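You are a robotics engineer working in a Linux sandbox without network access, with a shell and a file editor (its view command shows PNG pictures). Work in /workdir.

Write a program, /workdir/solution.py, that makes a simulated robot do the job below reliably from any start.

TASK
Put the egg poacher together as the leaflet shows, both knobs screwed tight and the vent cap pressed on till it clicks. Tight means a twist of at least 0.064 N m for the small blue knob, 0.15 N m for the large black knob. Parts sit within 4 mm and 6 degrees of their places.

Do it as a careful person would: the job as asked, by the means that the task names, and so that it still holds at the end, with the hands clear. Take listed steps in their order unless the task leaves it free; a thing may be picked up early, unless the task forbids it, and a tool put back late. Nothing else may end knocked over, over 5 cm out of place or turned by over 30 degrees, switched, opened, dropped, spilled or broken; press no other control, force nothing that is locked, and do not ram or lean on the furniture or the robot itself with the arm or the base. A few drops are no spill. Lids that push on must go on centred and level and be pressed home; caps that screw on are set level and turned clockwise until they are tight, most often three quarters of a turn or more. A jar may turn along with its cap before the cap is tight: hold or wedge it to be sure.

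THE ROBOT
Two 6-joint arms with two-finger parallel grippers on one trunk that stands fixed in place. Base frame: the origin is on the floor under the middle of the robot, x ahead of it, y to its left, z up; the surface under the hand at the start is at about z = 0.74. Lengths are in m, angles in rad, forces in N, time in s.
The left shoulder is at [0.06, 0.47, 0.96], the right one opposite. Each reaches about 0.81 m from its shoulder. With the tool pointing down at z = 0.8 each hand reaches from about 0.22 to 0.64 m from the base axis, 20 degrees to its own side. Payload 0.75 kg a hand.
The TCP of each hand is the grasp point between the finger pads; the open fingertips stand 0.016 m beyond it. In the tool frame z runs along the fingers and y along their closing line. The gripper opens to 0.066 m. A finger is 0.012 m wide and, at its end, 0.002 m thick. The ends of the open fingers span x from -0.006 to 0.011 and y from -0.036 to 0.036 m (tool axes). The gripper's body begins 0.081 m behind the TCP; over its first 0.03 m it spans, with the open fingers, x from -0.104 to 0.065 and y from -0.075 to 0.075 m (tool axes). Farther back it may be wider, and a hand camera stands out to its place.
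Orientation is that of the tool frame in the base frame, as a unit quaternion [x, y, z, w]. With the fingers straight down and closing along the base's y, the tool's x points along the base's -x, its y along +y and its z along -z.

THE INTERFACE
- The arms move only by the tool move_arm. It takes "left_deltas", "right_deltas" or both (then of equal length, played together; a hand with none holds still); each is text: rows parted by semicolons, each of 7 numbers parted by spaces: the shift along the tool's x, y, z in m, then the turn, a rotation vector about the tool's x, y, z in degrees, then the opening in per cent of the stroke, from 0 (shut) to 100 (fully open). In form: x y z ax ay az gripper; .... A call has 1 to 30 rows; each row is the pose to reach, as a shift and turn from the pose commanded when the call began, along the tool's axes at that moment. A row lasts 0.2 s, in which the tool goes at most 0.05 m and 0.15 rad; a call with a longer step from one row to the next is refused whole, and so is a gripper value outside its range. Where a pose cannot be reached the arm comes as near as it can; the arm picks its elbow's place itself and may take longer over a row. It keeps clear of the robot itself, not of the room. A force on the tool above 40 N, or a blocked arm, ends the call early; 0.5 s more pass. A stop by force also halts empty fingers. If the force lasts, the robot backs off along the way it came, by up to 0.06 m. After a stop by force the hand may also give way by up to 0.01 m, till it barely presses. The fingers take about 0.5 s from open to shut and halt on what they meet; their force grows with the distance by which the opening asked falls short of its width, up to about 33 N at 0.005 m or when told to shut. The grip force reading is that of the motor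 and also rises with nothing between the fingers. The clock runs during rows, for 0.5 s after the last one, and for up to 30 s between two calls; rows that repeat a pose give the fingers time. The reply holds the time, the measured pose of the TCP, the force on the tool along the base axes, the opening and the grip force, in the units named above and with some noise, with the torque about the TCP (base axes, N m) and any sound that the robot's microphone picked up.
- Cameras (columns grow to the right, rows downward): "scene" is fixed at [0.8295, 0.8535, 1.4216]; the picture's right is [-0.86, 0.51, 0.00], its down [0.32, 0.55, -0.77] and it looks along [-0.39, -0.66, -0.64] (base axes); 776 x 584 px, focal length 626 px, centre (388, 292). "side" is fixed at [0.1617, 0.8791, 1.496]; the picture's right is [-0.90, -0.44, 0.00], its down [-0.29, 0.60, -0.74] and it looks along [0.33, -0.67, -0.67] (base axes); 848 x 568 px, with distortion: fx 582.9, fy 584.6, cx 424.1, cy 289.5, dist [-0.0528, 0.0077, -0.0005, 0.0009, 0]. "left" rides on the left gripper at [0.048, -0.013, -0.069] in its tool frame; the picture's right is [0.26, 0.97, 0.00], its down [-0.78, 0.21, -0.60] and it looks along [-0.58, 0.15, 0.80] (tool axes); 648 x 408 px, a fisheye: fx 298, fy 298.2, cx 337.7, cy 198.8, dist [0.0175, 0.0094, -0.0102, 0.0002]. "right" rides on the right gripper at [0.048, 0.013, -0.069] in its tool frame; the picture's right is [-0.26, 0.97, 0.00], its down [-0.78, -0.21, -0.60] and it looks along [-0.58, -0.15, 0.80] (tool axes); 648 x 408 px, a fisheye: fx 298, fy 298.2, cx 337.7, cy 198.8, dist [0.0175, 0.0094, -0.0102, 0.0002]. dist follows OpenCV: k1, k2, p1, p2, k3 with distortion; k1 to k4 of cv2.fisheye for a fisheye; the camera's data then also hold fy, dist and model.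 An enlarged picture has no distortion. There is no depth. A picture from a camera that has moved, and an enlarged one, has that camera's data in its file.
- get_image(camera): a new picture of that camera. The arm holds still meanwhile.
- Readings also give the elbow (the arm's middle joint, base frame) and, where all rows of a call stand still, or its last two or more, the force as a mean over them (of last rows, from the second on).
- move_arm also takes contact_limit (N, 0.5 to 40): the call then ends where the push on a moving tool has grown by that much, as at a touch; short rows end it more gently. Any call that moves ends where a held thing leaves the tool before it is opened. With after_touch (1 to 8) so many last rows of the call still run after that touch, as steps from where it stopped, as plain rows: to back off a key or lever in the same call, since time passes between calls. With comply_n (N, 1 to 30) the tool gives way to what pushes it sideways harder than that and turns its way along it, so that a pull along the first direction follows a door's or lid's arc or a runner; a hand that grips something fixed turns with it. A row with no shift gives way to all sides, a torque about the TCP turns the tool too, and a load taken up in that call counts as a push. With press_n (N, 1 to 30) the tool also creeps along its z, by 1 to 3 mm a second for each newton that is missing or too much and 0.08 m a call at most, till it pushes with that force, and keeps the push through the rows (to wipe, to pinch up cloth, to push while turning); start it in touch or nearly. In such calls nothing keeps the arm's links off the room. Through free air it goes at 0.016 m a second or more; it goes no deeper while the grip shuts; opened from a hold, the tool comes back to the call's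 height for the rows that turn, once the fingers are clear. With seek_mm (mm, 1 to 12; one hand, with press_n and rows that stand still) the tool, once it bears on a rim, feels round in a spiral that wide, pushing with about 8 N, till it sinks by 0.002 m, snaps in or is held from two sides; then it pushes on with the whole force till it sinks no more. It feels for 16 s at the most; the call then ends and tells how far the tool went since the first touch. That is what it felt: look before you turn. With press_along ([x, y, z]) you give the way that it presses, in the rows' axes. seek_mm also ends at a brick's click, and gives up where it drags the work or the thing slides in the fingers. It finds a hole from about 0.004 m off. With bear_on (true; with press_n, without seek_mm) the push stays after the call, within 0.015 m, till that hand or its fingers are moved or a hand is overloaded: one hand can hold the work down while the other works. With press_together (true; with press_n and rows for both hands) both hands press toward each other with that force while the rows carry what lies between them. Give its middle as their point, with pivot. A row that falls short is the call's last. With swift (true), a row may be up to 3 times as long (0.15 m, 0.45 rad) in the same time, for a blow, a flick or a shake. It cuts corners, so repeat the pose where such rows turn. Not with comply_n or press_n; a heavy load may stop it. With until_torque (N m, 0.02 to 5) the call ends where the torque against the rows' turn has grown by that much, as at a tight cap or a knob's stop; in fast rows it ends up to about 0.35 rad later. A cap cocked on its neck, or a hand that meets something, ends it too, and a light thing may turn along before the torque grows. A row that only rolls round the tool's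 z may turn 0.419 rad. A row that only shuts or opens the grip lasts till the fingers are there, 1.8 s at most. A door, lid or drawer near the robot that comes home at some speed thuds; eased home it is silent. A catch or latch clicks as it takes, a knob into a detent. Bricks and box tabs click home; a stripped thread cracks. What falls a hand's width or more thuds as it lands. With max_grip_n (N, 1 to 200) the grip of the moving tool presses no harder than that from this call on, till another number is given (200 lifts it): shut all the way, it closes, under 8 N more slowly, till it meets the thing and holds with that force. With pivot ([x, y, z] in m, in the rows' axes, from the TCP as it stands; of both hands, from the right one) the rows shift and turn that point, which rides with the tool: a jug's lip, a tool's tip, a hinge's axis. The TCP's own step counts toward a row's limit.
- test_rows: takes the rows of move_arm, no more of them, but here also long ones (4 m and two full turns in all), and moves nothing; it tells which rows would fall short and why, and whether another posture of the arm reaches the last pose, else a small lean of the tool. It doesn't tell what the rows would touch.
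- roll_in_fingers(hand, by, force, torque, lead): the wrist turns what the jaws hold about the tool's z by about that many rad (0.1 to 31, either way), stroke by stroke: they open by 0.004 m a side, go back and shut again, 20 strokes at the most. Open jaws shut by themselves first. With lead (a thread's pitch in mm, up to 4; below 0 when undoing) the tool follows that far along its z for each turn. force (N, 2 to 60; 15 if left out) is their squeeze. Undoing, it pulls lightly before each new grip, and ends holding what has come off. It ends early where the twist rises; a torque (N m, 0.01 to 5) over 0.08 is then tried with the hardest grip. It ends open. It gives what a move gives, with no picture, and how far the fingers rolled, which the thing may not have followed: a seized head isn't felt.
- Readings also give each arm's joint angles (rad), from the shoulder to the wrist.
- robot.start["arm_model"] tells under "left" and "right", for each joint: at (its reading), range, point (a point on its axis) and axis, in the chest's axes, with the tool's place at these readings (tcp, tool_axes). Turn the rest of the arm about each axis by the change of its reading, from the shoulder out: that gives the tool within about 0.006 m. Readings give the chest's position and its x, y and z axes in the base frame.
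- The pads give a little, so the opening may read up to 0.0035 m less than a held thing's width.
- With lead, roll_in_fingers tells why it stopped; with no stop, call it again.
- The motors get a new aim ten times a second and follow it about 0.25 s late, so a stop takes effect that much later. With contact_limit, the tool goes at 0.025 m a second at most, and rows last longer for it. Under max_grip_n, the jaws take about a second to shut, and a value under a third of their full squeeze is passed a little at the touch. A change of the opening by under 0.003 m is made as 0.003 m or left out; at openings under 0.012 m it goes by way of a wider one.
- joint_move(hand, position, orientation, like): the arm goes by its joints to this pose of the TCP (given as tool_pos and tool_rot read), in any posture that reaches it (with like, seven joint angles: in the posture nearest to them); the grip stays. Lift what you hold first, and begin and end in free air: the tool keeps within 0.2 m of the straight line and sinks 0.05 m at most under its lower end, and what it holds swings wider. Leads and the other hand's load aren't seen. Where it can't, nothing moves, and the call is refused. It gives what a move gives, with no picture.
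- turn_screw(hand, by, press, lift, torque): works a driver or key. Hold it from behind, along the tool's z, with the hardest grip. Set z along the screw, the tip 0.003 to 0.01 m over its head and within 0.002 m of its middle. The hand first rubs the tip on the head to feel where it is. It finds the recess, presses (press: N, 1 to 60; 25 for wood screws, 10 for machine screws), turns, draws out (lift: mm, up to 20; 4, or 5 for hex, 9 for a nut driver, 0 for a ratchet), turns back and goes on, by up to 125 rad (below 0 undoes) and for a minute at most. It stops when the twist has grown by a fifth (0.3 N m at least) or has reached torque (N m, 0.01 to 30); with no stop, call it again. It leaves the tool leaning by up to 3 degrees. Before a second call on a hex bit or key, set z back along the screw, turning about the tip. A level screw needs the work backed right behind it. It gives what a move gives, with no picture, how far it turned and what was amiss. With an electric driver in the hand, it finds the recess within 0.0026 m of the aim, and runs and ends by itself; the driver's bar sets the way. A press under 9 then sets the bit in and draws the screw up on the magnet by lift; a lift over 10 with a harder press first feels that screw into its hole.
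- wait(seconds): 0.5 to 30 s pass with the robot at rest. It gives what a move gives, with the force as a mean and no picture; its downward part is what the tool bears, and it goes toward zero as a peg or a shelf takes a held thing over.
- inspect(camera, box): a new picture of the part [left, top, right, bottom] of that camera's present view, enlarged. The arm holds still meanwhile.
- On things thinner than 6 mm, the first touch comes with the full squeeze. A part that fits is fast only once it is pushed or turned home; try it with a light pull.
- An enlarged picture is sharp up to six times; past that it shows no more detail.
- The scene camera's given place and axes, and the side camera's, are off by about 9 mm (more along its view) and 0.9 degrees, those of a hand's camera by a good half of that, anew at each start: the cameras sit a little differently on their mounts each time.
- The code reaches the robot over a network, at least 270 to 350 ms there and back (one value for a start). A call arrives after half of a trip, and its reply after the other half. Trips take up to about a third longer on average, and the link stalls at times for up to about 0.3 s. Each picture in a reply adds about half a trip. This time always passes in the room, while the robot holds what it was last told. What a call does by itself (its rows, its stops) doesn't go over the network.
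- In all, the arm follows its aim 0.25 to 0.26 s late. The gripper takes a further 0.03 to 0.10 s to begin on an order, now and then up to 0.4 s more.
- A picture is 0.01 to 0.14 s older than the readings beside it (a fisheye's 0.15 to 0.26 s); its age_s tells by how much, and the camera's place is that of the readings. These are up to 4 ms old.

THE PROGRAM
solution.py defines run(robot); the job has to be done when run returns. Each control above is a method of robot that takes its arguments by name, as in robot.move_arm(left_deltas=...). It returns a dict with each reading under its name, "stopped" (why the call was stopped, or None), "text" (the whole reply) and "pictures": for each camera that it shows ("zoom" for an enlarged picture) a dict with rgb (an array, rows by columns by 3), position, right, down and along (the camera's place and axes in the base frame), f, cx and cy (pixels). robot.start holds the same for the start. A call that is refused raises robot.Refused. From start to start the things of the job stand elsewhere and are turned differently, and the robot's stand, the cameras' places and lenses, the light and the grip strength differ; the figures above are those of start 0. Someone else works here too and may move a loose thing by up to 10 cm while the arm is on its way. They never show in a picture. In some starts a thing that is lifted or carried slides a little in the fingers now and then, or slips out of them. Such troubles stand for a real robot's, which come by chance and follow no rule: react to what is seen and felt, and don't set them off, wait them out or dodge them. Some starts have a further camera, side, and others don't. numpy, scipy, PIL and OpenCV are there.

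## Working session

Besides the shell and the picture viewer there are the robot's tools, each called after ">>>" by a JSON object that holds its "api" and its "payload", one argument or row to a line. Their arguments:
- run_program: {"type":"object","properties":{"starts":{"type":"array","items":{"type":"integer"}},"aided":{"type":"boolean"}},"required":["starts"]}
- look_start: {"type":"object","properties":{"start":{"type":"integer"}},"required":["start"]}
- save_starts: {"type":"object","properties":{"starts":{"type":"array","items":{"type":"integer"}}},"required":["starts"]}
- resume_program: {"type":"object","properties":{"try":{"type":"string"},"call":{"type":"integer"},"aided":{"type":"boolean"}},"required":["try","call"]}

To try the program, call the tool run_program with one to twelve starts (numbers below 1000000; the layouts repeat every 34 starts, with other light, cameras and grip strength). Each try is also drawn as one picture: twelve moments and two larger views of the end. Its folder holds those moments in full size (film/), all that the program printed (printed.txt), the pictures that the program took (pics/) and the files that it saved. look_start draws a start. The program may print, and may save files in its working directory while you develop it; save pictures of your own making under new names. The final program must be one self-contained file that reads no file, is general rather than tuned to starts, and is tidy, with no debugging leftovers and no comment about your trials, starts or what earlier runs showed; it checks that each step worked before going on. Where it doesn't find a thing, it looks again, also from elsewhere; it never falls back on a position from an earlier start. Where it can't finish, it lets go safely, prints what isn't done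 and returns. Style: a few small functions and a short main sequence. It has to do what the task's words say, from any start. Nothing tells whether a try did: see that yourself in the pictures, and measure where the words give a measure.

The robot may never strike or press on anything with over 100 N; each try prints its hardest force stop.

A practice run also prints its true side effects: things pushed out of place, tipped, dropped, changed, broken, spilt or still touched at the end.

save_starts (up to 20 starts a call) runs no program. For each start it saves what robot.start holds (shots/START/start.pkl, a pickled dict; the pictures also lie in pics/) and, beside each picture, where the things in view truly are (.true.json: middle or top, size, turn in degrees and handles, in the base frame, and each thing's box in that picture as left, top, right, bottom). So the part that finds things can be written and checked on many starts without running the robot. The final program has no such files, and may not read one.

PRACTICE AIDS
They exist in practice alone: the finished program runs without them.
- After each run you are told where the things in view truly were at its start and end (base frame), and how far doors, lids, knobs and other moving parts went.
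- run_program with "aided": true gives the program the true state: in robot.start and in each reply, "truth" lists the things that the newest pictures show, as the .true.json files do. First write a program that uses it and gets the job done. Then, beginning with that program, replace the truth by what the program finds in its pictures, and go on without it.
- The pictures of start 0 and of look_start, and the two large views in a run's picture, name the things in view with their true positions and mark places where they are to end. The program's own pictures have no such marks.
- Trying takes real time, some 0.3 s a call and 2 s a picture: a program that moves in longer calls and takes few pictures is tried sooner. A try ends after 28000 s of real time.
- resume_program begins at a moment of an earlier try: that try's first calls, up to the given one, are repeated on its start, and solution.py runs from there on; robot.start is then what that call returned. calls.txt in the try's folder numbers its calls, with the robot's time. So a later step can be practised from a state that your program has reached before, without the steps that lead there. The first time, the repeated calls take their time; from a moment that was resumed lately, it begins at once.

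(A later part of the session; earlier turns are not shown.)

```bash
cd /workdir; wc -l src/* dev/*.py; cat dev/build.sh
```

```text
   124 src/a_head.py
   268 src/b_vision.py
   267 src/c_arm.py
   128 src/d_bench.py
   125 src/e_handling.py
    31 dev/arm0.py
   912 dev/core.py
    36 dev/err1.py
    32 dev/err2.py
    50 dev/fing1.py
    29 dev/geo1.py
    62 dev/geo2.py
    52 dev/harness.py
    25 dev/kin.py
    14 dev/layouts.py
    16 dev/mont.py
    18 dev/rec.py
    46 dev/tv.py
    70 dev/vis0.py
     7 dev/x1.py
    46 dev/x2.py
    26 dev/x3.py
    33 dev/x4.py
    23 dev/x5.py
    26 dev/x6.py
  2466 total
#!/bin/bash
# build.sh [tail files...] -> dev/core.py (library only) and solution.py (library + tails)
cd /workdir; cat src/[a-e]_*.py > dev/core.py
if [ $# -gt 0 ]; then cat dev/core.py "$@" > solution.py; fi
```

```bash
cd /workdir; cat src/a_head.py src/b_vision.py
```

```text
"""Assemble the egg poacher as its leaflet shows.

The pan is drawn to where both hands can work upright. Every part is found and
steered by the hand cameras, which calibrate the arms on the large round parts.
Lengths are in m, except in the part tables, which are in mm.
"""
from dataclasses import dataclass

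import cv2
import numpy as np
from scipy.ndimage import gaussian_filter1d, maximum_filter1d
from scipy.spatial.transform import Rotation

MM, DEG = 0.001, np.pi / 180
TABLE = 0.74
AREA = np.array([[0.17, -0.85], [0.83, 0.85]])
UP = np.array([0.0, 0.0, 1.0])
DOWN = np.diag([-1.0, 1.0, -1.0])
STROKE = 0.066

METAL, DARK = (1.6, 0, -1.0), (-0.33, -0.33, -0.33)
YELLOW, RED, BLUE = (0.6, 0.2, -0.8), (0.9, -0.5, -0.4), (-1.3, 0, 1.3)


@dataclass(frozen=True, eq=False)
class Part:
    """A round part: rings of (radius, height), a colour contrast that marks it, and details.

    Holes and discs are (x, y, radius, low, high).
    """
    name: str
    rings: tuple
    colour: tuple
    height: float
    count: int = 1
    holes: tuple = ()
    discs: tuple = ()
    period: float = 0

    @property
    def radius(self):
        return max(r for r, _ in self.rings) * MM

    @property
    def waist(self):
        return np.mean([z for r, z in self.rings if r * MM == self.radius]) * MM


CUP_HOLES = tuple((56 * np.cos(a), 56 * np.sin(a), 32, 0, 2.5) for a in np.arange(45, 360, 90) * DEG)
PAN = Part("pan", ((104, 62),), METAL, 62, period=360 * DEG)
CARRIER = Part("carrier", ((98, 1), (98, 2.5)), METAL, 22.5, holes=CUP_HOLES, period=90 * DEG)
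LID = Part("lid", ((104, 10.5),), METAL, 62, discs=((0, 0, 7, 54, 54), (56, 0, 10, 48.5, 48.5)), period=360 * DEG)
CUP = Part("cup", ((20, 0), (35, 26), (35, 29)), YELLOW, 49, count=4, period=360 * DEG)
COLLAR = Part("collar", ((25, 0), (25, 8)), DARK, 8, holes=((0, 0, 7.45, 0, 8),))
BLUE_KNOB = Part("blue knob", ((8.5, 0), (11.6, 8), (11.6, 20)), BLUE, 21)
BLACK_KNOB = Part("black knob", ((10.5, 0), (17.5, 15), (17.5, 28)), DARK, 29)
CAP = Part("vent cap", ((9, 0), (9, 15), (7, 17)), RED, 17)
LARGE = (PAN, CARRIER, LID)
SMALL = (CUP, COLLAR, BLUE_KNOB, BLACK_KNOB, CAP)


class Failure(Exception):
    """A step that could not be done."""


# ---------------------------------------------------------------- geometry

def rot(vector):
    return cv2.Rodrigues(np.asarray(vector, float))[0]


def rotvec(matrix):
    return Rotation.from_matrix(matrix).as_rotvec()


def frame(position, axes=np.eye(3)):
    pose = np.eye(4)
    pose[:3, :3], pose[:3, 3] = axes, position
    return pose


def upright(xy, z, yaw=0.0):
    return frame([xy[0], xy[1], z], rot(yaw * UP))


def inverse(pose):
    return frame(-pose[:3, :3].T @ pose[:3, 3], pose[:3, :3].T)


def apply(pose, points):
    return points @ pose[:3, :3].T + pose[:3, 3]


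def nudged(pose, twist):
    return frame(pose[:3, 3] + twist[:3], rot(twist[3:]) @ pose[:3, :3])


def twist_between(pose, goal):
    return np.r_[goal[:3, 3] - pose[:3, 3], rotvec(goal[:3, :3] @ pose[:3, :3].T)]


def shift_matrix(lever):
    """Maps a twist to the same motion about a point that lies `lever` away."""
    matrix = np.eye(6)
    matrix[:3, 3:] = np.cross(lever, np.eye(3))
    return matrix


def heading(angle):
    return np.stack([np.cos(angle), np.sin(angle), 0 * angle], -1)


def bearing(vector):
    return np.arctan2(vector[1], vector[0])


def wrap(angle, period=2 * np.pi):
    return (angle + period / 2) % period - period / 2


def norm(vector):
    return np.linalg.norm(vector, axis=-1)


# ---------------------------------------------------------------- vision

YAWS = np.arange(0, 360, 3) * DEG


class View:
    """A hand-camera picture with its colours scaled so that the table is white."""

    def __init__(self, picture, white):
        self.lens = picture
        self.rgb = cv2.GaussianBlur(picture["rgb"].astype(np.float32), (0, 0), 0.8) / white
        self.free = (cv2.blur(picture["rgb"], (5, 5)).max(2) > 8).astype(np.uint8)
        self.free = cv2.erode(self.free, np.ones((7, 7)), borderValue=0)
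        self.camera = np.eye(4)
        self.spread = np.zeros((6, 6))

    def pixels(self, points):
        lens, ray = self.lens, apply(inverse(self.camera), points)
        off_axis = np.hypot(ray[..., 0], ray[..., 1]) + 1e-12
        angle = np.minimum(np.arctan2(off_axis, ray[..., 2]), 1.5)
        scale = angle * np.polyval([*lens["dist"][::-1], 1], angle ** 2) / off_axis
        return ray[..., :2] * scale[..., None] * [lens["f"], lens["fy"]] + [lens["cx"] - 0.5, lens["cy"] - 0.5]

    def sample(self, pixels, image=None):
        image = self.rgb if image is None else image
        return cv2.remap(image, pixels.astype(np.float32), None, cv2.INTER_LINEAR)

    def hide(self, points, margin=5):
        """Ignore the part of the picture that the hull of these points covers."""
        hull = cv2.convexHull(self.pixels(points).round().astype(np.int32))
        cv2.fillConvexPoly(self.free, hull, 0)
        cv2.polylines(self.free, [hull], True, 0, 2 * margin)


def circle_edges(rings, eye, count, centre=(0, 0), hole=False):
    """Points and tangents of the silhouette of stacked rings; the part lies to their left."""
    rings, centre = np.array(rings) * MM, np.r_[centre, 0] * MM
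    out = heading(np.linspace(0, 2 * np.pi, count, endpoint=False))
    scale = eye[2] / (eye[2] - rings[:, 1])
    support = (rings[:, 0] + (out @ (centre - eye))[:, None]) * scale
    ring = rings[support.argmin(1) if hole else support.argmax(1)]
    return centre + out * ring[:, :1] + UP * ring[:, 1:], np.cross(UP, out) * (-1 if hole else 1)


def outline(part, view, pose, rings=True, details=True):
    """A part's edges as this view sees them, in the part's frame."""
    eye = apply(inverse(pose), view.camera[:3, 3])
    edges = [circle_edges(part.rings, eye, 120 if part in LARGE else 48)] * rings
    for x, y, r, low, high in (part.holes + part.discs) * details:
        edges.append(circle_edges(((r, low), (r, high)), eye, 28, (x, y), bool(part.holes)))
    return [np.vstack(column) for column in zip(*edges)]


def edge_profiles(view, edges, colour, pose, reach):
    """Contrast across each edge point at offsets up to `reach` px, and the offsets' Jacobian."""
    points, tangents = apply(pose, edges[0]), edges[1] @ pose[:3, :3].T
    at = view.pixels(points)
    along = view.pixels(points + 1e-5 * tangents) - at
    along /= norm(along)[:, None] + 1e-12
    normal = along[:, ::-1] * [-1, 1]
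    slope = np.stack([((view.pixels(points + 1e-5 * axis) - at) * normal).sum(1) for axis in np.eye(3)], 1) / 1e-5
    jacobian = np.hstack([slope, np.cross(points - pose[:3, 3], slope)])
    line = at[:, None] + np.arange(-reach - 1.5, reach + 1.6, 0.5)[:, None] * normal[:, None]
    rgb = np.mean([view.sample(line + side * along[:, None]) for side in (-1.5, 0, 1.5)], 0)
    step = rgb[:, :-6] - rgb[:, 6:]
    contrast = norm(step) / 2 if colour is None else step @ colour
    free = view.sample(line, view.free)[:, 3:-3] > 0
    return contrast * free, jacobian, free[:, 2 * reach]


def search_twist(contrast, jacobian, start, spread, rng):
    """The twist within the prior that puts the most edge points on a contrast."""
    reach = contrast.shape[1] // 2
    evidence = np.clip(contrast / 0.2, 0, 1)
    weight, rows = np.linalg.inv(spread), np.arange(len(jacobian))
    scatter = np.linalg.inv(weight + jacobian.T @ jacobian / len(rows) * (4 / reach) ** 2)
    best = np.zeros(6)
    for blur in reach * np.array([0.2, 0.14, 0.1, 0.07, 0.05, 0.03, 0.02]):
        table = gaussian_filter1d(maximum_filter1d(evidence, int(blur) + 1), blur / 2 + 0.5)
        table[:, [0, -1]] = 0
        trials = best + rng.standard_normal((600, 6)) @ np.linalg.cholesky(scatter).T
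        column = np.clip(np.rint(2 * trials @ jacobian.T) + reach, 0, 2 * reach).astype(int)
        score = table[rows, column].sum(1) - ((trials + start) @ weight * (trials + start)).sum(1) / 2
        elite = trials[np.argsort(score)[-20:]]
        best, scatter = elite[-8:].mean(0), np.cov(elite.T) + 0.15 * scatter
    return best


@dataclass
class Fit:
    """Where a part was seen, how surely, and the share of its outline that showed and matched."""
    pose: np.ndarray
    spread: np.ndarray
    shown: float
    match: float

    @property
    def xy(self):
        return self.pose[:2, 3]

    @property
    def yaw(self):
        return bearing(self.pose[:, 0])

    @property
    def quality(self):
        return self.match ** 2 * self.shown


def fit_edges(view, model, colour, guess, spread, reach):
    """Fit model(pose) -> edges to the picture, from a guess with this covariance."""
    pose, rng = guess, np.random.default_rng(0)
    while reach > 3:
        contrast, jacobian, _ = edge_profiles(view, model(pose), colour, pose, reach)
        pose = nudged(pose, search_twist(contrast, jacobian, twist_between(guess, pose), spread, rng))
        reach //= 3
    weight, offsets = np.linalg.inv(spread), np.arange(-3, 3.1, 0.5)
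    for softness in (1.5, 1.0, 0.7, 0.6):
        contrast, jacobian, shown = edge_profiles(view, model(pose), colour, pose, 3)
        peak = contrast[:, 1:-1].argmax(1) + 1
        before, top, after = (contrast[np.arange(len(peak)), peak + k] for k in (-1, 0, 1))
        miss = offsets[peak] + (after - before) / (4 * (2 * top - before - after) + 1e-9)
        found = (top > 0.05) & (top >= after) & (top >= before) & (before * after > 0)
        miss = np.where(found, miss, 0)
        trust = found * np.clip(top / 0.15, 0, 1) / (1 + (miss / softness) ** 2) ** 2
        normal = jacobian.T * trust @ jacobian + weight
        pull = jacobian.T @ (trust * miss) - weight @ twist_between(guess, pose)
        pose = nudged(pose, np.linalg.solve(normal, pull))
    return Fit(pose, np.linalg.inv(normal), shown.mean(), (trust * shown).sum() / (shown.sum() + 1e-9))


def fit_part(view, part, guess, slack, details=True):
    """Fit a part that stands level within about `slack` of the guess."""
    shift = shift_matrix(guess[:3, 3] - view.camera[:3, 3])
    spread = shift @ view.spread @ shift.T + np.diag([slack, slack, MM, 0.004, 0.004, 0.1]) ** 2
    blur = 2.5 * np.sqrt(slack ** 2 + spread[2, 2] / 2) * view.lens["f"] / norm(guess[:3, 3] - view.camera[:3, 3])
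    return fit_edges(view, lambda pose: outline(part, view, pose, True, details), part.colour, guess, spread,
                     int(np.clip(blur, 4, 30)))


def likeness(part, rgb):
    """How much each colour looks like the part (0 to 1)."""
    red, green, blue = np.moveaxis(np.log(rgb + 0.03), -1, 0)
    warmth, tint, light = red - blue, green - (red + blue) / 2, rgb.mean(-1)
    tests = {
        CUP: ((green - blue) / 0.5, (warmth - 0.3) / 0.5),
        CAP: ((red - green - 0.1) / 0.5, -tint / 0.15),
        BLUE_KNOB: ((-warmth - 0.2) / 0.25, (light - 0.15) / 0.1),
        LID: (tint / 0.02, (0.4 - abs(warmth)) / 0.1),
    }.get(part, ((0.85 - light) / 0.3, (0.8 - abs(warmth)) / 0.3))
    if part in (PAN, CARRIER):
        tests = ((warmth + 0.02) / 0.08, (0.02 - tint) / 0.015)
    return np.clip(np.minimum(*tests), 0, 1)


def candidates(view, part, box, height):
    """Places in the box that a ring of the part's contrast surrounds."""
    cell = min(part.radius / 4, 4 * MM)
    span = int(1.5 * part.radius / cell)
    axes = [np.arange(low - span * cell, high + (span + 1) * cell, cell) for low, high in box.T]
    grid = np.stack(np.broadcast_arrays(*np.ix_(*axes), height + part.waist), -1)
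    pixels = view.pixels(grid)
    level = view.rgb @ np.float32(METAL) * 4 if part in LARGE else likeness(part, view.rgb)
    slope = np.array(np.gradient(cv2.GaussianBlur(view.sample(pixels, level), (0, 0), 0.8)))
    slope *= cv2.erode(view.sample(pixels, view.free), np.ones((3, 3))) / (np.hypot(*slope) + 0.12)
    offset = np.mgrid[-span:span + 1, -span:span + 1] * cell
    ring = np.exp(-((np.hypot(*offset) - part.radius) / (1.4 * cell)) ** 2)
    score = sum(cv2.filter2D(slope[k], -1, -offset[k] / part.radius * ring / ring.sum()) for k in (0, 1))
    score, grid = score[span:-span, span:-span], grid[span:-span, span:-span]
    peaks = (score == cv2.dilate(score, np.ones((span, span)))) & (score > 0.12)
    return grid[peaks][np.argsort(-score[peaks])][:part.count + 2, :2]


def filling(view, part, pose):
    """How well the colours inside the outline suit the part."""
    shares = (0.2, 0.93) if part is CARRIER else (0.5, 0.7)
    points = np.multiply.outer(shares, heading(np.arange(0, 360, 15) * DEG)) * part.radius + UP * part.waist
    pixels = view.pixels(apply(pose, points))
    free = view.sample(pixels, view.free)
    return (likeness(part, view.sample(pixels)) * free).sum() / (free.sum() + 1)


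def detail_yaw(view, part, pose):
    """The yaw at which the part's holes or discs lie best on contrasts."""
    yaws = YAWS[YAWS < part.period]
    points, tangents = outline(part, view, pose, rings=False)
    turns = [upright((0, 0), 0, yaw - bearing(pose[:, 0])) for yaw in yaws]
    edges = [np.vstack([apply(turn, column) for turn in turns]) for column in (points, tangents)]
    contrast, _, shown = edge_profiles(view, edges, part.colour, pose, 3)
    evidence = np.where(shown, np.clip(contrast.max(1) / 0.2, 0, 1) - 0.3, 0).reshape(len(yaws), -1)
    return yaws[gaussian_filter1d(evidence.sum(1), 1, mode="wrap").argmax()]


def handle_votes(view, pose):
    """For each yaw, how much the picture shows a dark bar where the pan's handle would be."""
    spots = np.array([[x, y, 40] for x in range(135, 240, 10) for y in (-22, -5, 5, 22)]) * MM
    pixels = view.pixels(np.array([apply(upright(pose[:2, 3], pose[2, 3], yaw), spots) for yaw in YAWS]))
    blue = view.sample(pixels)[..., 2].reshape(len(YAWS), -1, 4)
    free = view.sample(pixels, view.free).reshape(blue.shape).min(2)
    ridge = np.minimum(blue[..., 0] / (blue[..., 1] + 0.01), blue[..., 3] / (blue[..., 2] + 0.01))
    return (np.clip((ridge - 1.15) / 0.4, -0.2, 1) * free).mean(1)


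def tab_votes(view, pose):
    """For each yaw, how well the picture suits a cup's tab there: yellow outside the cup, bright inside."""
    spots = np.stack(np.meshgrid([31.5], np.arange(-7.5, 8, 2.5), [49, 44, 39]), -1).reshape(-1, 3) * MM
    points = np.array([apply(upright(pose[:2, 3], pose[2, 3], yaw), spots) for yaw in YAWS])
    pixels, local, eye = view.pixels(points), apply(inverse(pose), points), apply(inverse(pose), view.camera[:3, 3])
    behind = norm((eye + (local - eye) * (eye[2] - 29 * MM) / (eye[2] - local[..., 2:]))[..., :2])
    rgb = view.sample(pixels)
    flange = view.sample(view.pixels(apply(pose, (heading(YAWS) * 31.5 + 29 * UP) * MM))[None])[0]
    flange = np.median(flange[likeness(CUP, flange) >= np.median(likeness(CUP, flange))], 0)
    bright = np.clip(1.5 - norm(rgb - flange) / (0.12 * norm(flange) + 0.01), 0, 1)
    votes = np.where(behind > 36.5 * MM, likeness(CUP, rgb) - 0.5, (behind < 27 * MM) * (spots[:, 2] > 45 * MM) * (bright - 0.5))
    return (votes * view.sample(pixels, view.free)).mean(1)


def find(view, part, box=AREA, height=TABLE):
    """Well-matching fits of the part standing inside the box, best first."""
    fits = []
    for xy in candidates(view, part, box, height):
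        if filling(view, part, upright(xy, height)) < 0.3:
            continue
        fit = fit_part(view, part, upright(xy, height), 8 * MM if part in LARGE else 4 * MM, not part.period)
        if part in (CARRIER, LID):
            fit = fit_part(view, part, upright(fit.xy, height, detail_yaw(view, part, fit.pose)), 3 * MM)
        fresh = all(norm(fit.xy - other.xy) > part.radius for other in fits)
        if fresh and fit.match > 0.25 and fit.shown > 0.45 and filling(view, part, fit.pose) > 0.35:
            fits.append(fit)
    return sorted(fits, key=lambda fit: -fit.match)


def find_large(view):
    """The pan, carrier and lid as far as this view shows them clearly."""
    found = {}
    fits = [(part, fit) for part in LARGE for fit in find(view, part)[:1] if fit.match > 0.4]
    for part, fit in sorted(fits, key=lambda pair: -pair[1].match):
        if all(norm(fit.xy - other.xy) > 0.16 for other in found.values()):
            found[part] = fit
    return found


def bare_table(view, points):
    """Which of these points show the table's own colour."""
    pixels = view.pixels(points)
    red, green, blue = np.moveaxis(np.log(view.sample(pixels) + 0.03), -1, 0)
    plain = (abs(red - blue + 0.04) < 0.15) & (abs(green - (red + blue) / 2) < 0.04) & (green > -0.7)
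    return plain & (view.sample(pixels, view.free) > 0)


def finger_corners(opening, side, length):
    """A finger's cross-section at this distance behind its tip, in the tool frame."""
    tip = np.array([[-1.4, 0, 15.8], [8.4, 0, 15.8], [8.4, 1.9, 15.8], [-1.4, 1.9, 15.8]]) * MM
    taper = np.array([[-0.35, 0.093, -1], [0.2, 0.093, -1], [0.203, 0.425, -1], [-0.2, 0.425, -1]])
    return (tip + length * taper + [0, opening / 2, 0]) * [1, side, 1]


def finger_edges(opening):
    """The fingers' silhouette as the hand camera sees it."""
    points, tangents = [], []
    for side in (-1, 1):
        tip, root = finger_corners(opening, side, 0), finger_corners(opening, side, 0.03)
        for start, end, count in ((root[0], tip[0], 14), (tip[0], tip[1], 8), (tip[2], root[2], 14)):
            points.append(np.linspace(start, end, count + 4)[2:-2])
            tangents.append(np.tile(side * (start - end) / norm(end - start), (count, 1)))
    return np.vstack(points), np.vstack(tangents)
```

```bash
cd /workdir; cat src/c_arm.py
```

```text
# ---------------------------------------------------------------- arms

JOINTS = [0, 1, 3, 4, 5, 6]
PLAY = np.array([5, 30, 7, 4, 7, 3]) * 1e-3
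STIFFNESS = np.array([250, 250, 250, 100, 145, 25])
ERROR_SIZE = np.array([15, 25, 35, 50, 50, 40, 0.7, 0.3, 0.5, 6, 6, 6, 2, 2, 3]) * 1e-3


class Arm:
    """One arm with its hand camera.

    `error` holds what the readings don't tell: six joint offsets, the camera's
    offset on its mount and a shift of the base. Poses are true poses throughout.
    """

    def __init__(self, robot, name):
        self.robot, self.name, start = robot, name, robot.start
        model, picture = start["arm_model"][name], start["pictures"][name]
        self.zero, self.limits = np.array(model["at"])[JOINTS], np.array(model["range"])[JOINTS]
        self.pivots = np.array(model["point"])[JOINTS] + start["chest position"]
        self.axes = np.array(model["axis"])[JOINTS]
        self.axes /= norm(self.axes)[:, None]
        self.shoulder = self.pivots[1]
        self.rest = frame(np.add(model["tcp"], start["chest position"]), rot(rotvec(np.transpose(model["tool_axes"]))))
        self.stated_mount = self.mount = inverse(self.rest) @ camera_pose(picture)
        self.q, self.command, self.sag = self.zero.copy(), self.zero.copy(), np.zeros(6)
        self.reading, self.asked = start, STROKE
        self.white = table_colour(picture["rgb"])
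        self.error, self.sightings = np.zeros(15), []
        at_tool = np.c_[self.chain(self.q)[1][:3], np.zeros((3, 9))] / (6 * MM)
        self.prior = np.diag(ERROR_SIZE ** -2.0) + at_tool.T @ at_tool
        self.error_spread = np.linalg.inv(self.prior)

    def read(self, key):
        return np.array(self.reading[f"{self.name}_{key}"])

    # -- kinematics

    def chain(self, q):
        """The tool pose and its Jacobian at these joint angles."""
        motion, axes, pivots = np.eye(4), [], []
        for axis, pivot, angle in zip(self.axes, self.pivots, q - self.zero):
            axes.append(motion[:3, :3] @ axis)
            pivots.append(apply(motion, pivot))
            turn = rot(axis * angle)
            motion = motion @ frame(pivot - turn @ pivot, turn)
        pose = motion @ self.rest
        return pose, np.hstack([np.cross(axes, pose[:3, 3] - pivots), axes]).T

    def true_chain(self, q):
        pose, jacobian = self.chain(q + self.error[:6])
        pose[:3, 3] += self.error[12:]
        return pose, jacobian

    @property
    def tool(self):
        return self.true_chain(self.q)[0]

    def solve(self, goal, q=None):
        """Joint angles for a tool pose, or None where it is out of reach."""
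        if q is None:
            swing = -bearing(goal[:3, 3] - self.shoulder)
            q = np.array([swing, 0.7, 1.3, 0, 1.1, wrap(swing + bearing(-goal[:3, 0]))])
        for _ in range(20):
            pose, jacobian = self.true_chain(q)
            miss = twist_between(pose, goal)
            if abs(miss).max() < 1e-5:
                q[5] = wrap(q[5])
                inside = (q > self.limits[:, 0] + 0.03) & (q < self.limits[:, 1] - 0.03)
                return q if inside.all() and q[2] > 0.3 else None
            step = np.linalg.solve(jacobian.T @ jacobian + 1e-7 * np.eye(6), jacobian.T @ miss)
            q = q + step * min(1, 0.4 / abs(step).max())
        return None

    def solve_all(self, goals):
        joints = []
        for goal in goals:
            joints.append(self.solve(goal))
            if joints[-1] is None:
                return None
        return np.array(joints)

    def leaning(self, point, yaw, lean):
        """The tool pose at a point: camera looking toward `yaw`, fingers leaning away from the shoulder."""
        across = np.cross(heading(bearing(point - self.shoulder)), UP)
        return frame(point, rot(across * lean) @ rot(yaw * UP) @ DOWN)

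    def reaching(self, point, yaw):
        """The most upright reachable pose at a point."""
        for lean in np.arange(0, 55, 3) * DEG:
            pose = self.leaning(point, yaw, lean)
            if self.solve(pose) is not None:
                return pose
        return None

    # -- motion

    def send(self, commands, opening=None, **options):
        """Play joint commands as rows and take in the reply."""
        self.asked = self.asked if opening is None else opening
        origin = inverse(self.chain(self.command)[0])
        poses = [origin @ self.chain(command)[0] for command in commands]
        rows = [np.r_[pose[:3, 3], rotvec(pose[:3, :3]) / DEG, 100 * self.asked / STROKE] for pose in poses]
        steps = np.array([twist_between(a, b) for a, b in zip([np.eye(4)] + poses, poses)])
        if norm(steps[:, :3]).max() > 0.048 or norm(steps[:, 3:]).max() > 0.145:
            options["swift"] = True
        options[f"{self.name}_deltas"] = ";".join(" ".join(f"{value:.5f}" for value in row) for row in rows)
        self.command = commands[-1].copy()
        self.take_in(self.robot.move_arm(**options))

    def take_in(self, reply):
        self.reading = reply
        q = self.read("joint angles")[JOINTS]
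        pose, jacobian = self.chain(q)
        gain = np.linalg.solve(jacobian[:3] @ jacobian[:3].T + 0.03 * np.eye(3), jacobian[:3]).T
        self.q = q + gain @ (self.read("tool_pos") - pose[:3, 3])
        if reply["stopped"] or "out of reach" in reply["text"]:
            self.command = self.q.copy()

    def follow(self, path, opening=None):
        """Run a joint path, leading each joint by its friction play, and learn the sag from the result."""
        for first in range(0, len(path), 30):
            lead, before, commands = self.command - self.q - self.sag, self.q, []
            for previous, q in zip([self.q] + path[first:], path[first:first + 30]):
                lead = np.where(abs(q - previous) > 3e-4, np.sign(q - previous) * PLAY / 2, lead)
                commands.append(q + self.sag + lead)
            self.send(commands, opening)
            if self.reading["stopped"]:
                raise Failure(f"the {self.name} arm was stopped: {self.reading['stopped']}")
            actual = self.command - self.q
            sliding = (abs(self.q - before) > 2e-3) & (abs(lead) >= PLAY / 2)
            self.sag = np.where(sliding, actual - lead, np.clip(self.sag, actual - PLAY / 2, actual + PLAY / 2))

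    def move(self, *goals, opening=None, speed=1.0):
        """Go through these tool poses in straight lines."""
        path = [self.q]
        for goal in goals:
            start, end = path[-1], self.solve(goal)
            if end is None:
                raise Failure(f"a pose is out of the {self.name} arm's reach")
            origin = self.true_chain(start)[0]
            size = max(norm(goal[:3, 3] - origin[:3, 3]) / 0.045, abs(end - start).max() / 0.25)
            for t in np.linspace(0, 1, int(size / speed + 2.5) + 1)[1:]:
                share = t * t * (2.5 - 1.5 * t) if size > 2 else t * (2 - t)
                q = start + share * (end - start)
                on_line = frame(origin[:3, 3] + share * (goal[:3, 3] - origin[:3, 3]), self.true_chain(q)[0][:3, :3])
                exact = self.solve(on_line, q)
                path.append(q if exact is None else exact)
        self.follow(path[1:], opening)

    def raised(self, pose, height):
        """The pose drawn back along the fingers to this height, and in toward the shoulder if need be."""
        pose = pose @ frame(UP * min(0, (height - pose[2, 3]) / pose[2, 2]))
        inward = -heading(bearing(pose[:3, 3] - self.shoulder))
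        for _ in range(30):
            if self.solve(pose) is not None:
                break
            pose = frame(pose[:3, 3] + 3 * MM * inward, pose[:3, :3])
        return pose

    def travel(self, goal, height=TABLE + 0.17, opening=None):
        """Go to a pose by way of a safe height."""
        ends = [self.raised(pose, height) for pose in (self.tool, goal) if pose[2, 3] < height - 0.01]
        self.move(*ends, goal, opening=opening)

    def trim(self, goal):
        """A short, exact move that leaves elbow and forearm still where they are nearly right."""
        q = self.solve(goal, self.q.copy())
        if q is None:
            raise Failure(f"a pose is out of the {self.name} arm's reach")
        still = [j for j in (2, 3) if abs(q[j] - self.q[j]) < 0.016]
        q[still] = self.q[still]
        pose, jacobian = self.true_chain(q)
        q[[0, 1, 4, 5]] += np.linalg.solve(jacobian[[0, 1, 2, 5]][:, [0, 1, 4, 5]], twist_between(pose, goal)[[0, 1, 2, 5]])
        self.follow([self.q + share * (q - self.q) for share in (0.6, 0.9, 1, 1)])

    def settle(self, goal, tolerance=MM):
        for _ in range(4):
            miss = twist_between(self.tool, goal)
            if norm(miss[:3] * [1, 1, 0.5]) < tolerance and norm(miss[3:]) < 1.5 * DEG:
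                break
            self.trim(goal)

    def grip(self, opening, **options):
        self.send([self.command], opening, **options)
        return float(self.read("opening"))

    # -- camera and calibration

    def camera(self, q):
        """The true camera pose and its Jacobian with respect to `error`."""
        tool, jacobian = self.true_chain(q)
        pose = tool @ nudged(np.eye(4), self.error[6:12]) @ self.mount
        at_tool = np.hstack([jacobian, np.kron(np.eye(2), tool[:3, :3]), np.eye(6, 3)])
        return pose, shift_matrix(pose[:3, 3] - tool[:3, 3]) @ at_tool

    def look(self):
        picture = self.robot.get_image(camera=self.name)["pictures"][self.name]
        return self.view_of(picture)

    def view_of(self, picture):
        pose, jacobian = self.chain(self.q)
        self.q = self.q + np.linalg.solve(jacobian, twist_between(pose, camera_pose(picture) @ inverse(self.stated_mount)))
        view = View(picture, self.white)
        view.q, view.opening = self.q, float(self.read("opening"))
        self.place_view(view)
        for side in (-1, 1):
            corners = [finger_corners(view.opening, side, length) for length in (*np.arange(0, 0.09, 0.01), 0.11)]
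            view.hide(apply(self.tool, np.vstack(corners)), 3)
        return view

    def place_view(self, view):
        view.camera, jacobian = self.camera(view.q)
        view.spread = jacobian @ self.error_spread @ jacobian.T + np.diag([MM] * 3 + [0.004] * 3) ** 2

    def calibrate_mount(self, picture):
        """Find the camera's true place on the hand from the fingers' silhouette."""
        guess = inverse(self.stated_mount)
        shift = shift_matrix(guess[:3, 3])
        spread = shift @ np.diag([3.5 * MM, 3.5 * MM, 7 * MM, 0.008, 0.008, 0.008]) ** 2 @ shift.T
        edges = finger_edges(float(self.read("opening")))
        fit = fit_edges(View(picture, self.white), lambda _: edges, DARK, guess, spread, 45)
        self.mount = inverse(fit.pose)
        return fit.match > 0.7

    def note(self, view, fit, landmark, height):
        """Keep the sighting of a level part at a known height."""
        spread = fit.spread[:5, :5] * 4 + np.diag([1.2 * MM, 1.2 * MM, 0.8 * MM, 0.004, 0.004]) ** 2
        self.sightings.append((view.q, inverse(view.camera) @ fit.pose, np.linalg.inv(spread), landmark, height))

    def calibrate(self):
        """Estimate `error` anew from all the sightings."""
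        places = {}
        for _ in range(6):
            terms = []
            for q, seen, weight, mark, z in self.sightings:
                camera, jacobian = self.camera(q)
                pose = camera @ seen
                miss = np.r_[pose[:3, 3] - [*places.setdefault(mark, pose[:2, 3]), z], np.cross(UP, pose[:3, 2])[:2]]
                terms.append((mark, miss, (shift_matrix(pose[:3, 3] - camera[:3, 3]) @ jacobian)[:5], weight))
            marks = list(places)
            normal = np.eye(15 + 2 * len(marks))
            normal[:15, :15] = self.prior
            pull = np.r_[-self.prior @ self.error, np.zeros(2 * len(marks))]
            for mark, miss, jacobian, weight in terms:
                full = np.c_[jacobian, -np.kron(np.equal(marks, mark), np.eye(5, 2))]
                weight = weight / (1 + miss @ weight @ miss / 15)
                normal += full.T @ weight @ full
                pull -= full.T @ weight @ miss
            step = np.linalg.solve(normal, pull)
            self.error = self.error + step[:15]
            places = {mark: places[mark] + shift for mark, shift in zip(marks, step[15:].reshape(-1, 2))}
        self.error_spread = np.linalg.inv(normal)[:15, :15]


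def camera_pose(picture):
    return frame(picture["position"], rot(rotvec(np.transpose([picture[key] for key in ("right", "down", "along")]))))


def table_colour(rgb):
    colours = cv2.blur(rgb, (5, 5))[::4, ::4].reshape(-1, 3).astype(np.float32) + 1
    warmth = np.log(colours[:, 0] / colours[:, 2])
    bluish = (warmth < np.percentile(warmth, 25)) & (colours[:, 1] > 60)
    near = abs(warmth - np.median(warmth[bluish]) - 0.02) < 0.07
    return np.median(colours[near & (colours[:, 1] > 60)], 0)
```

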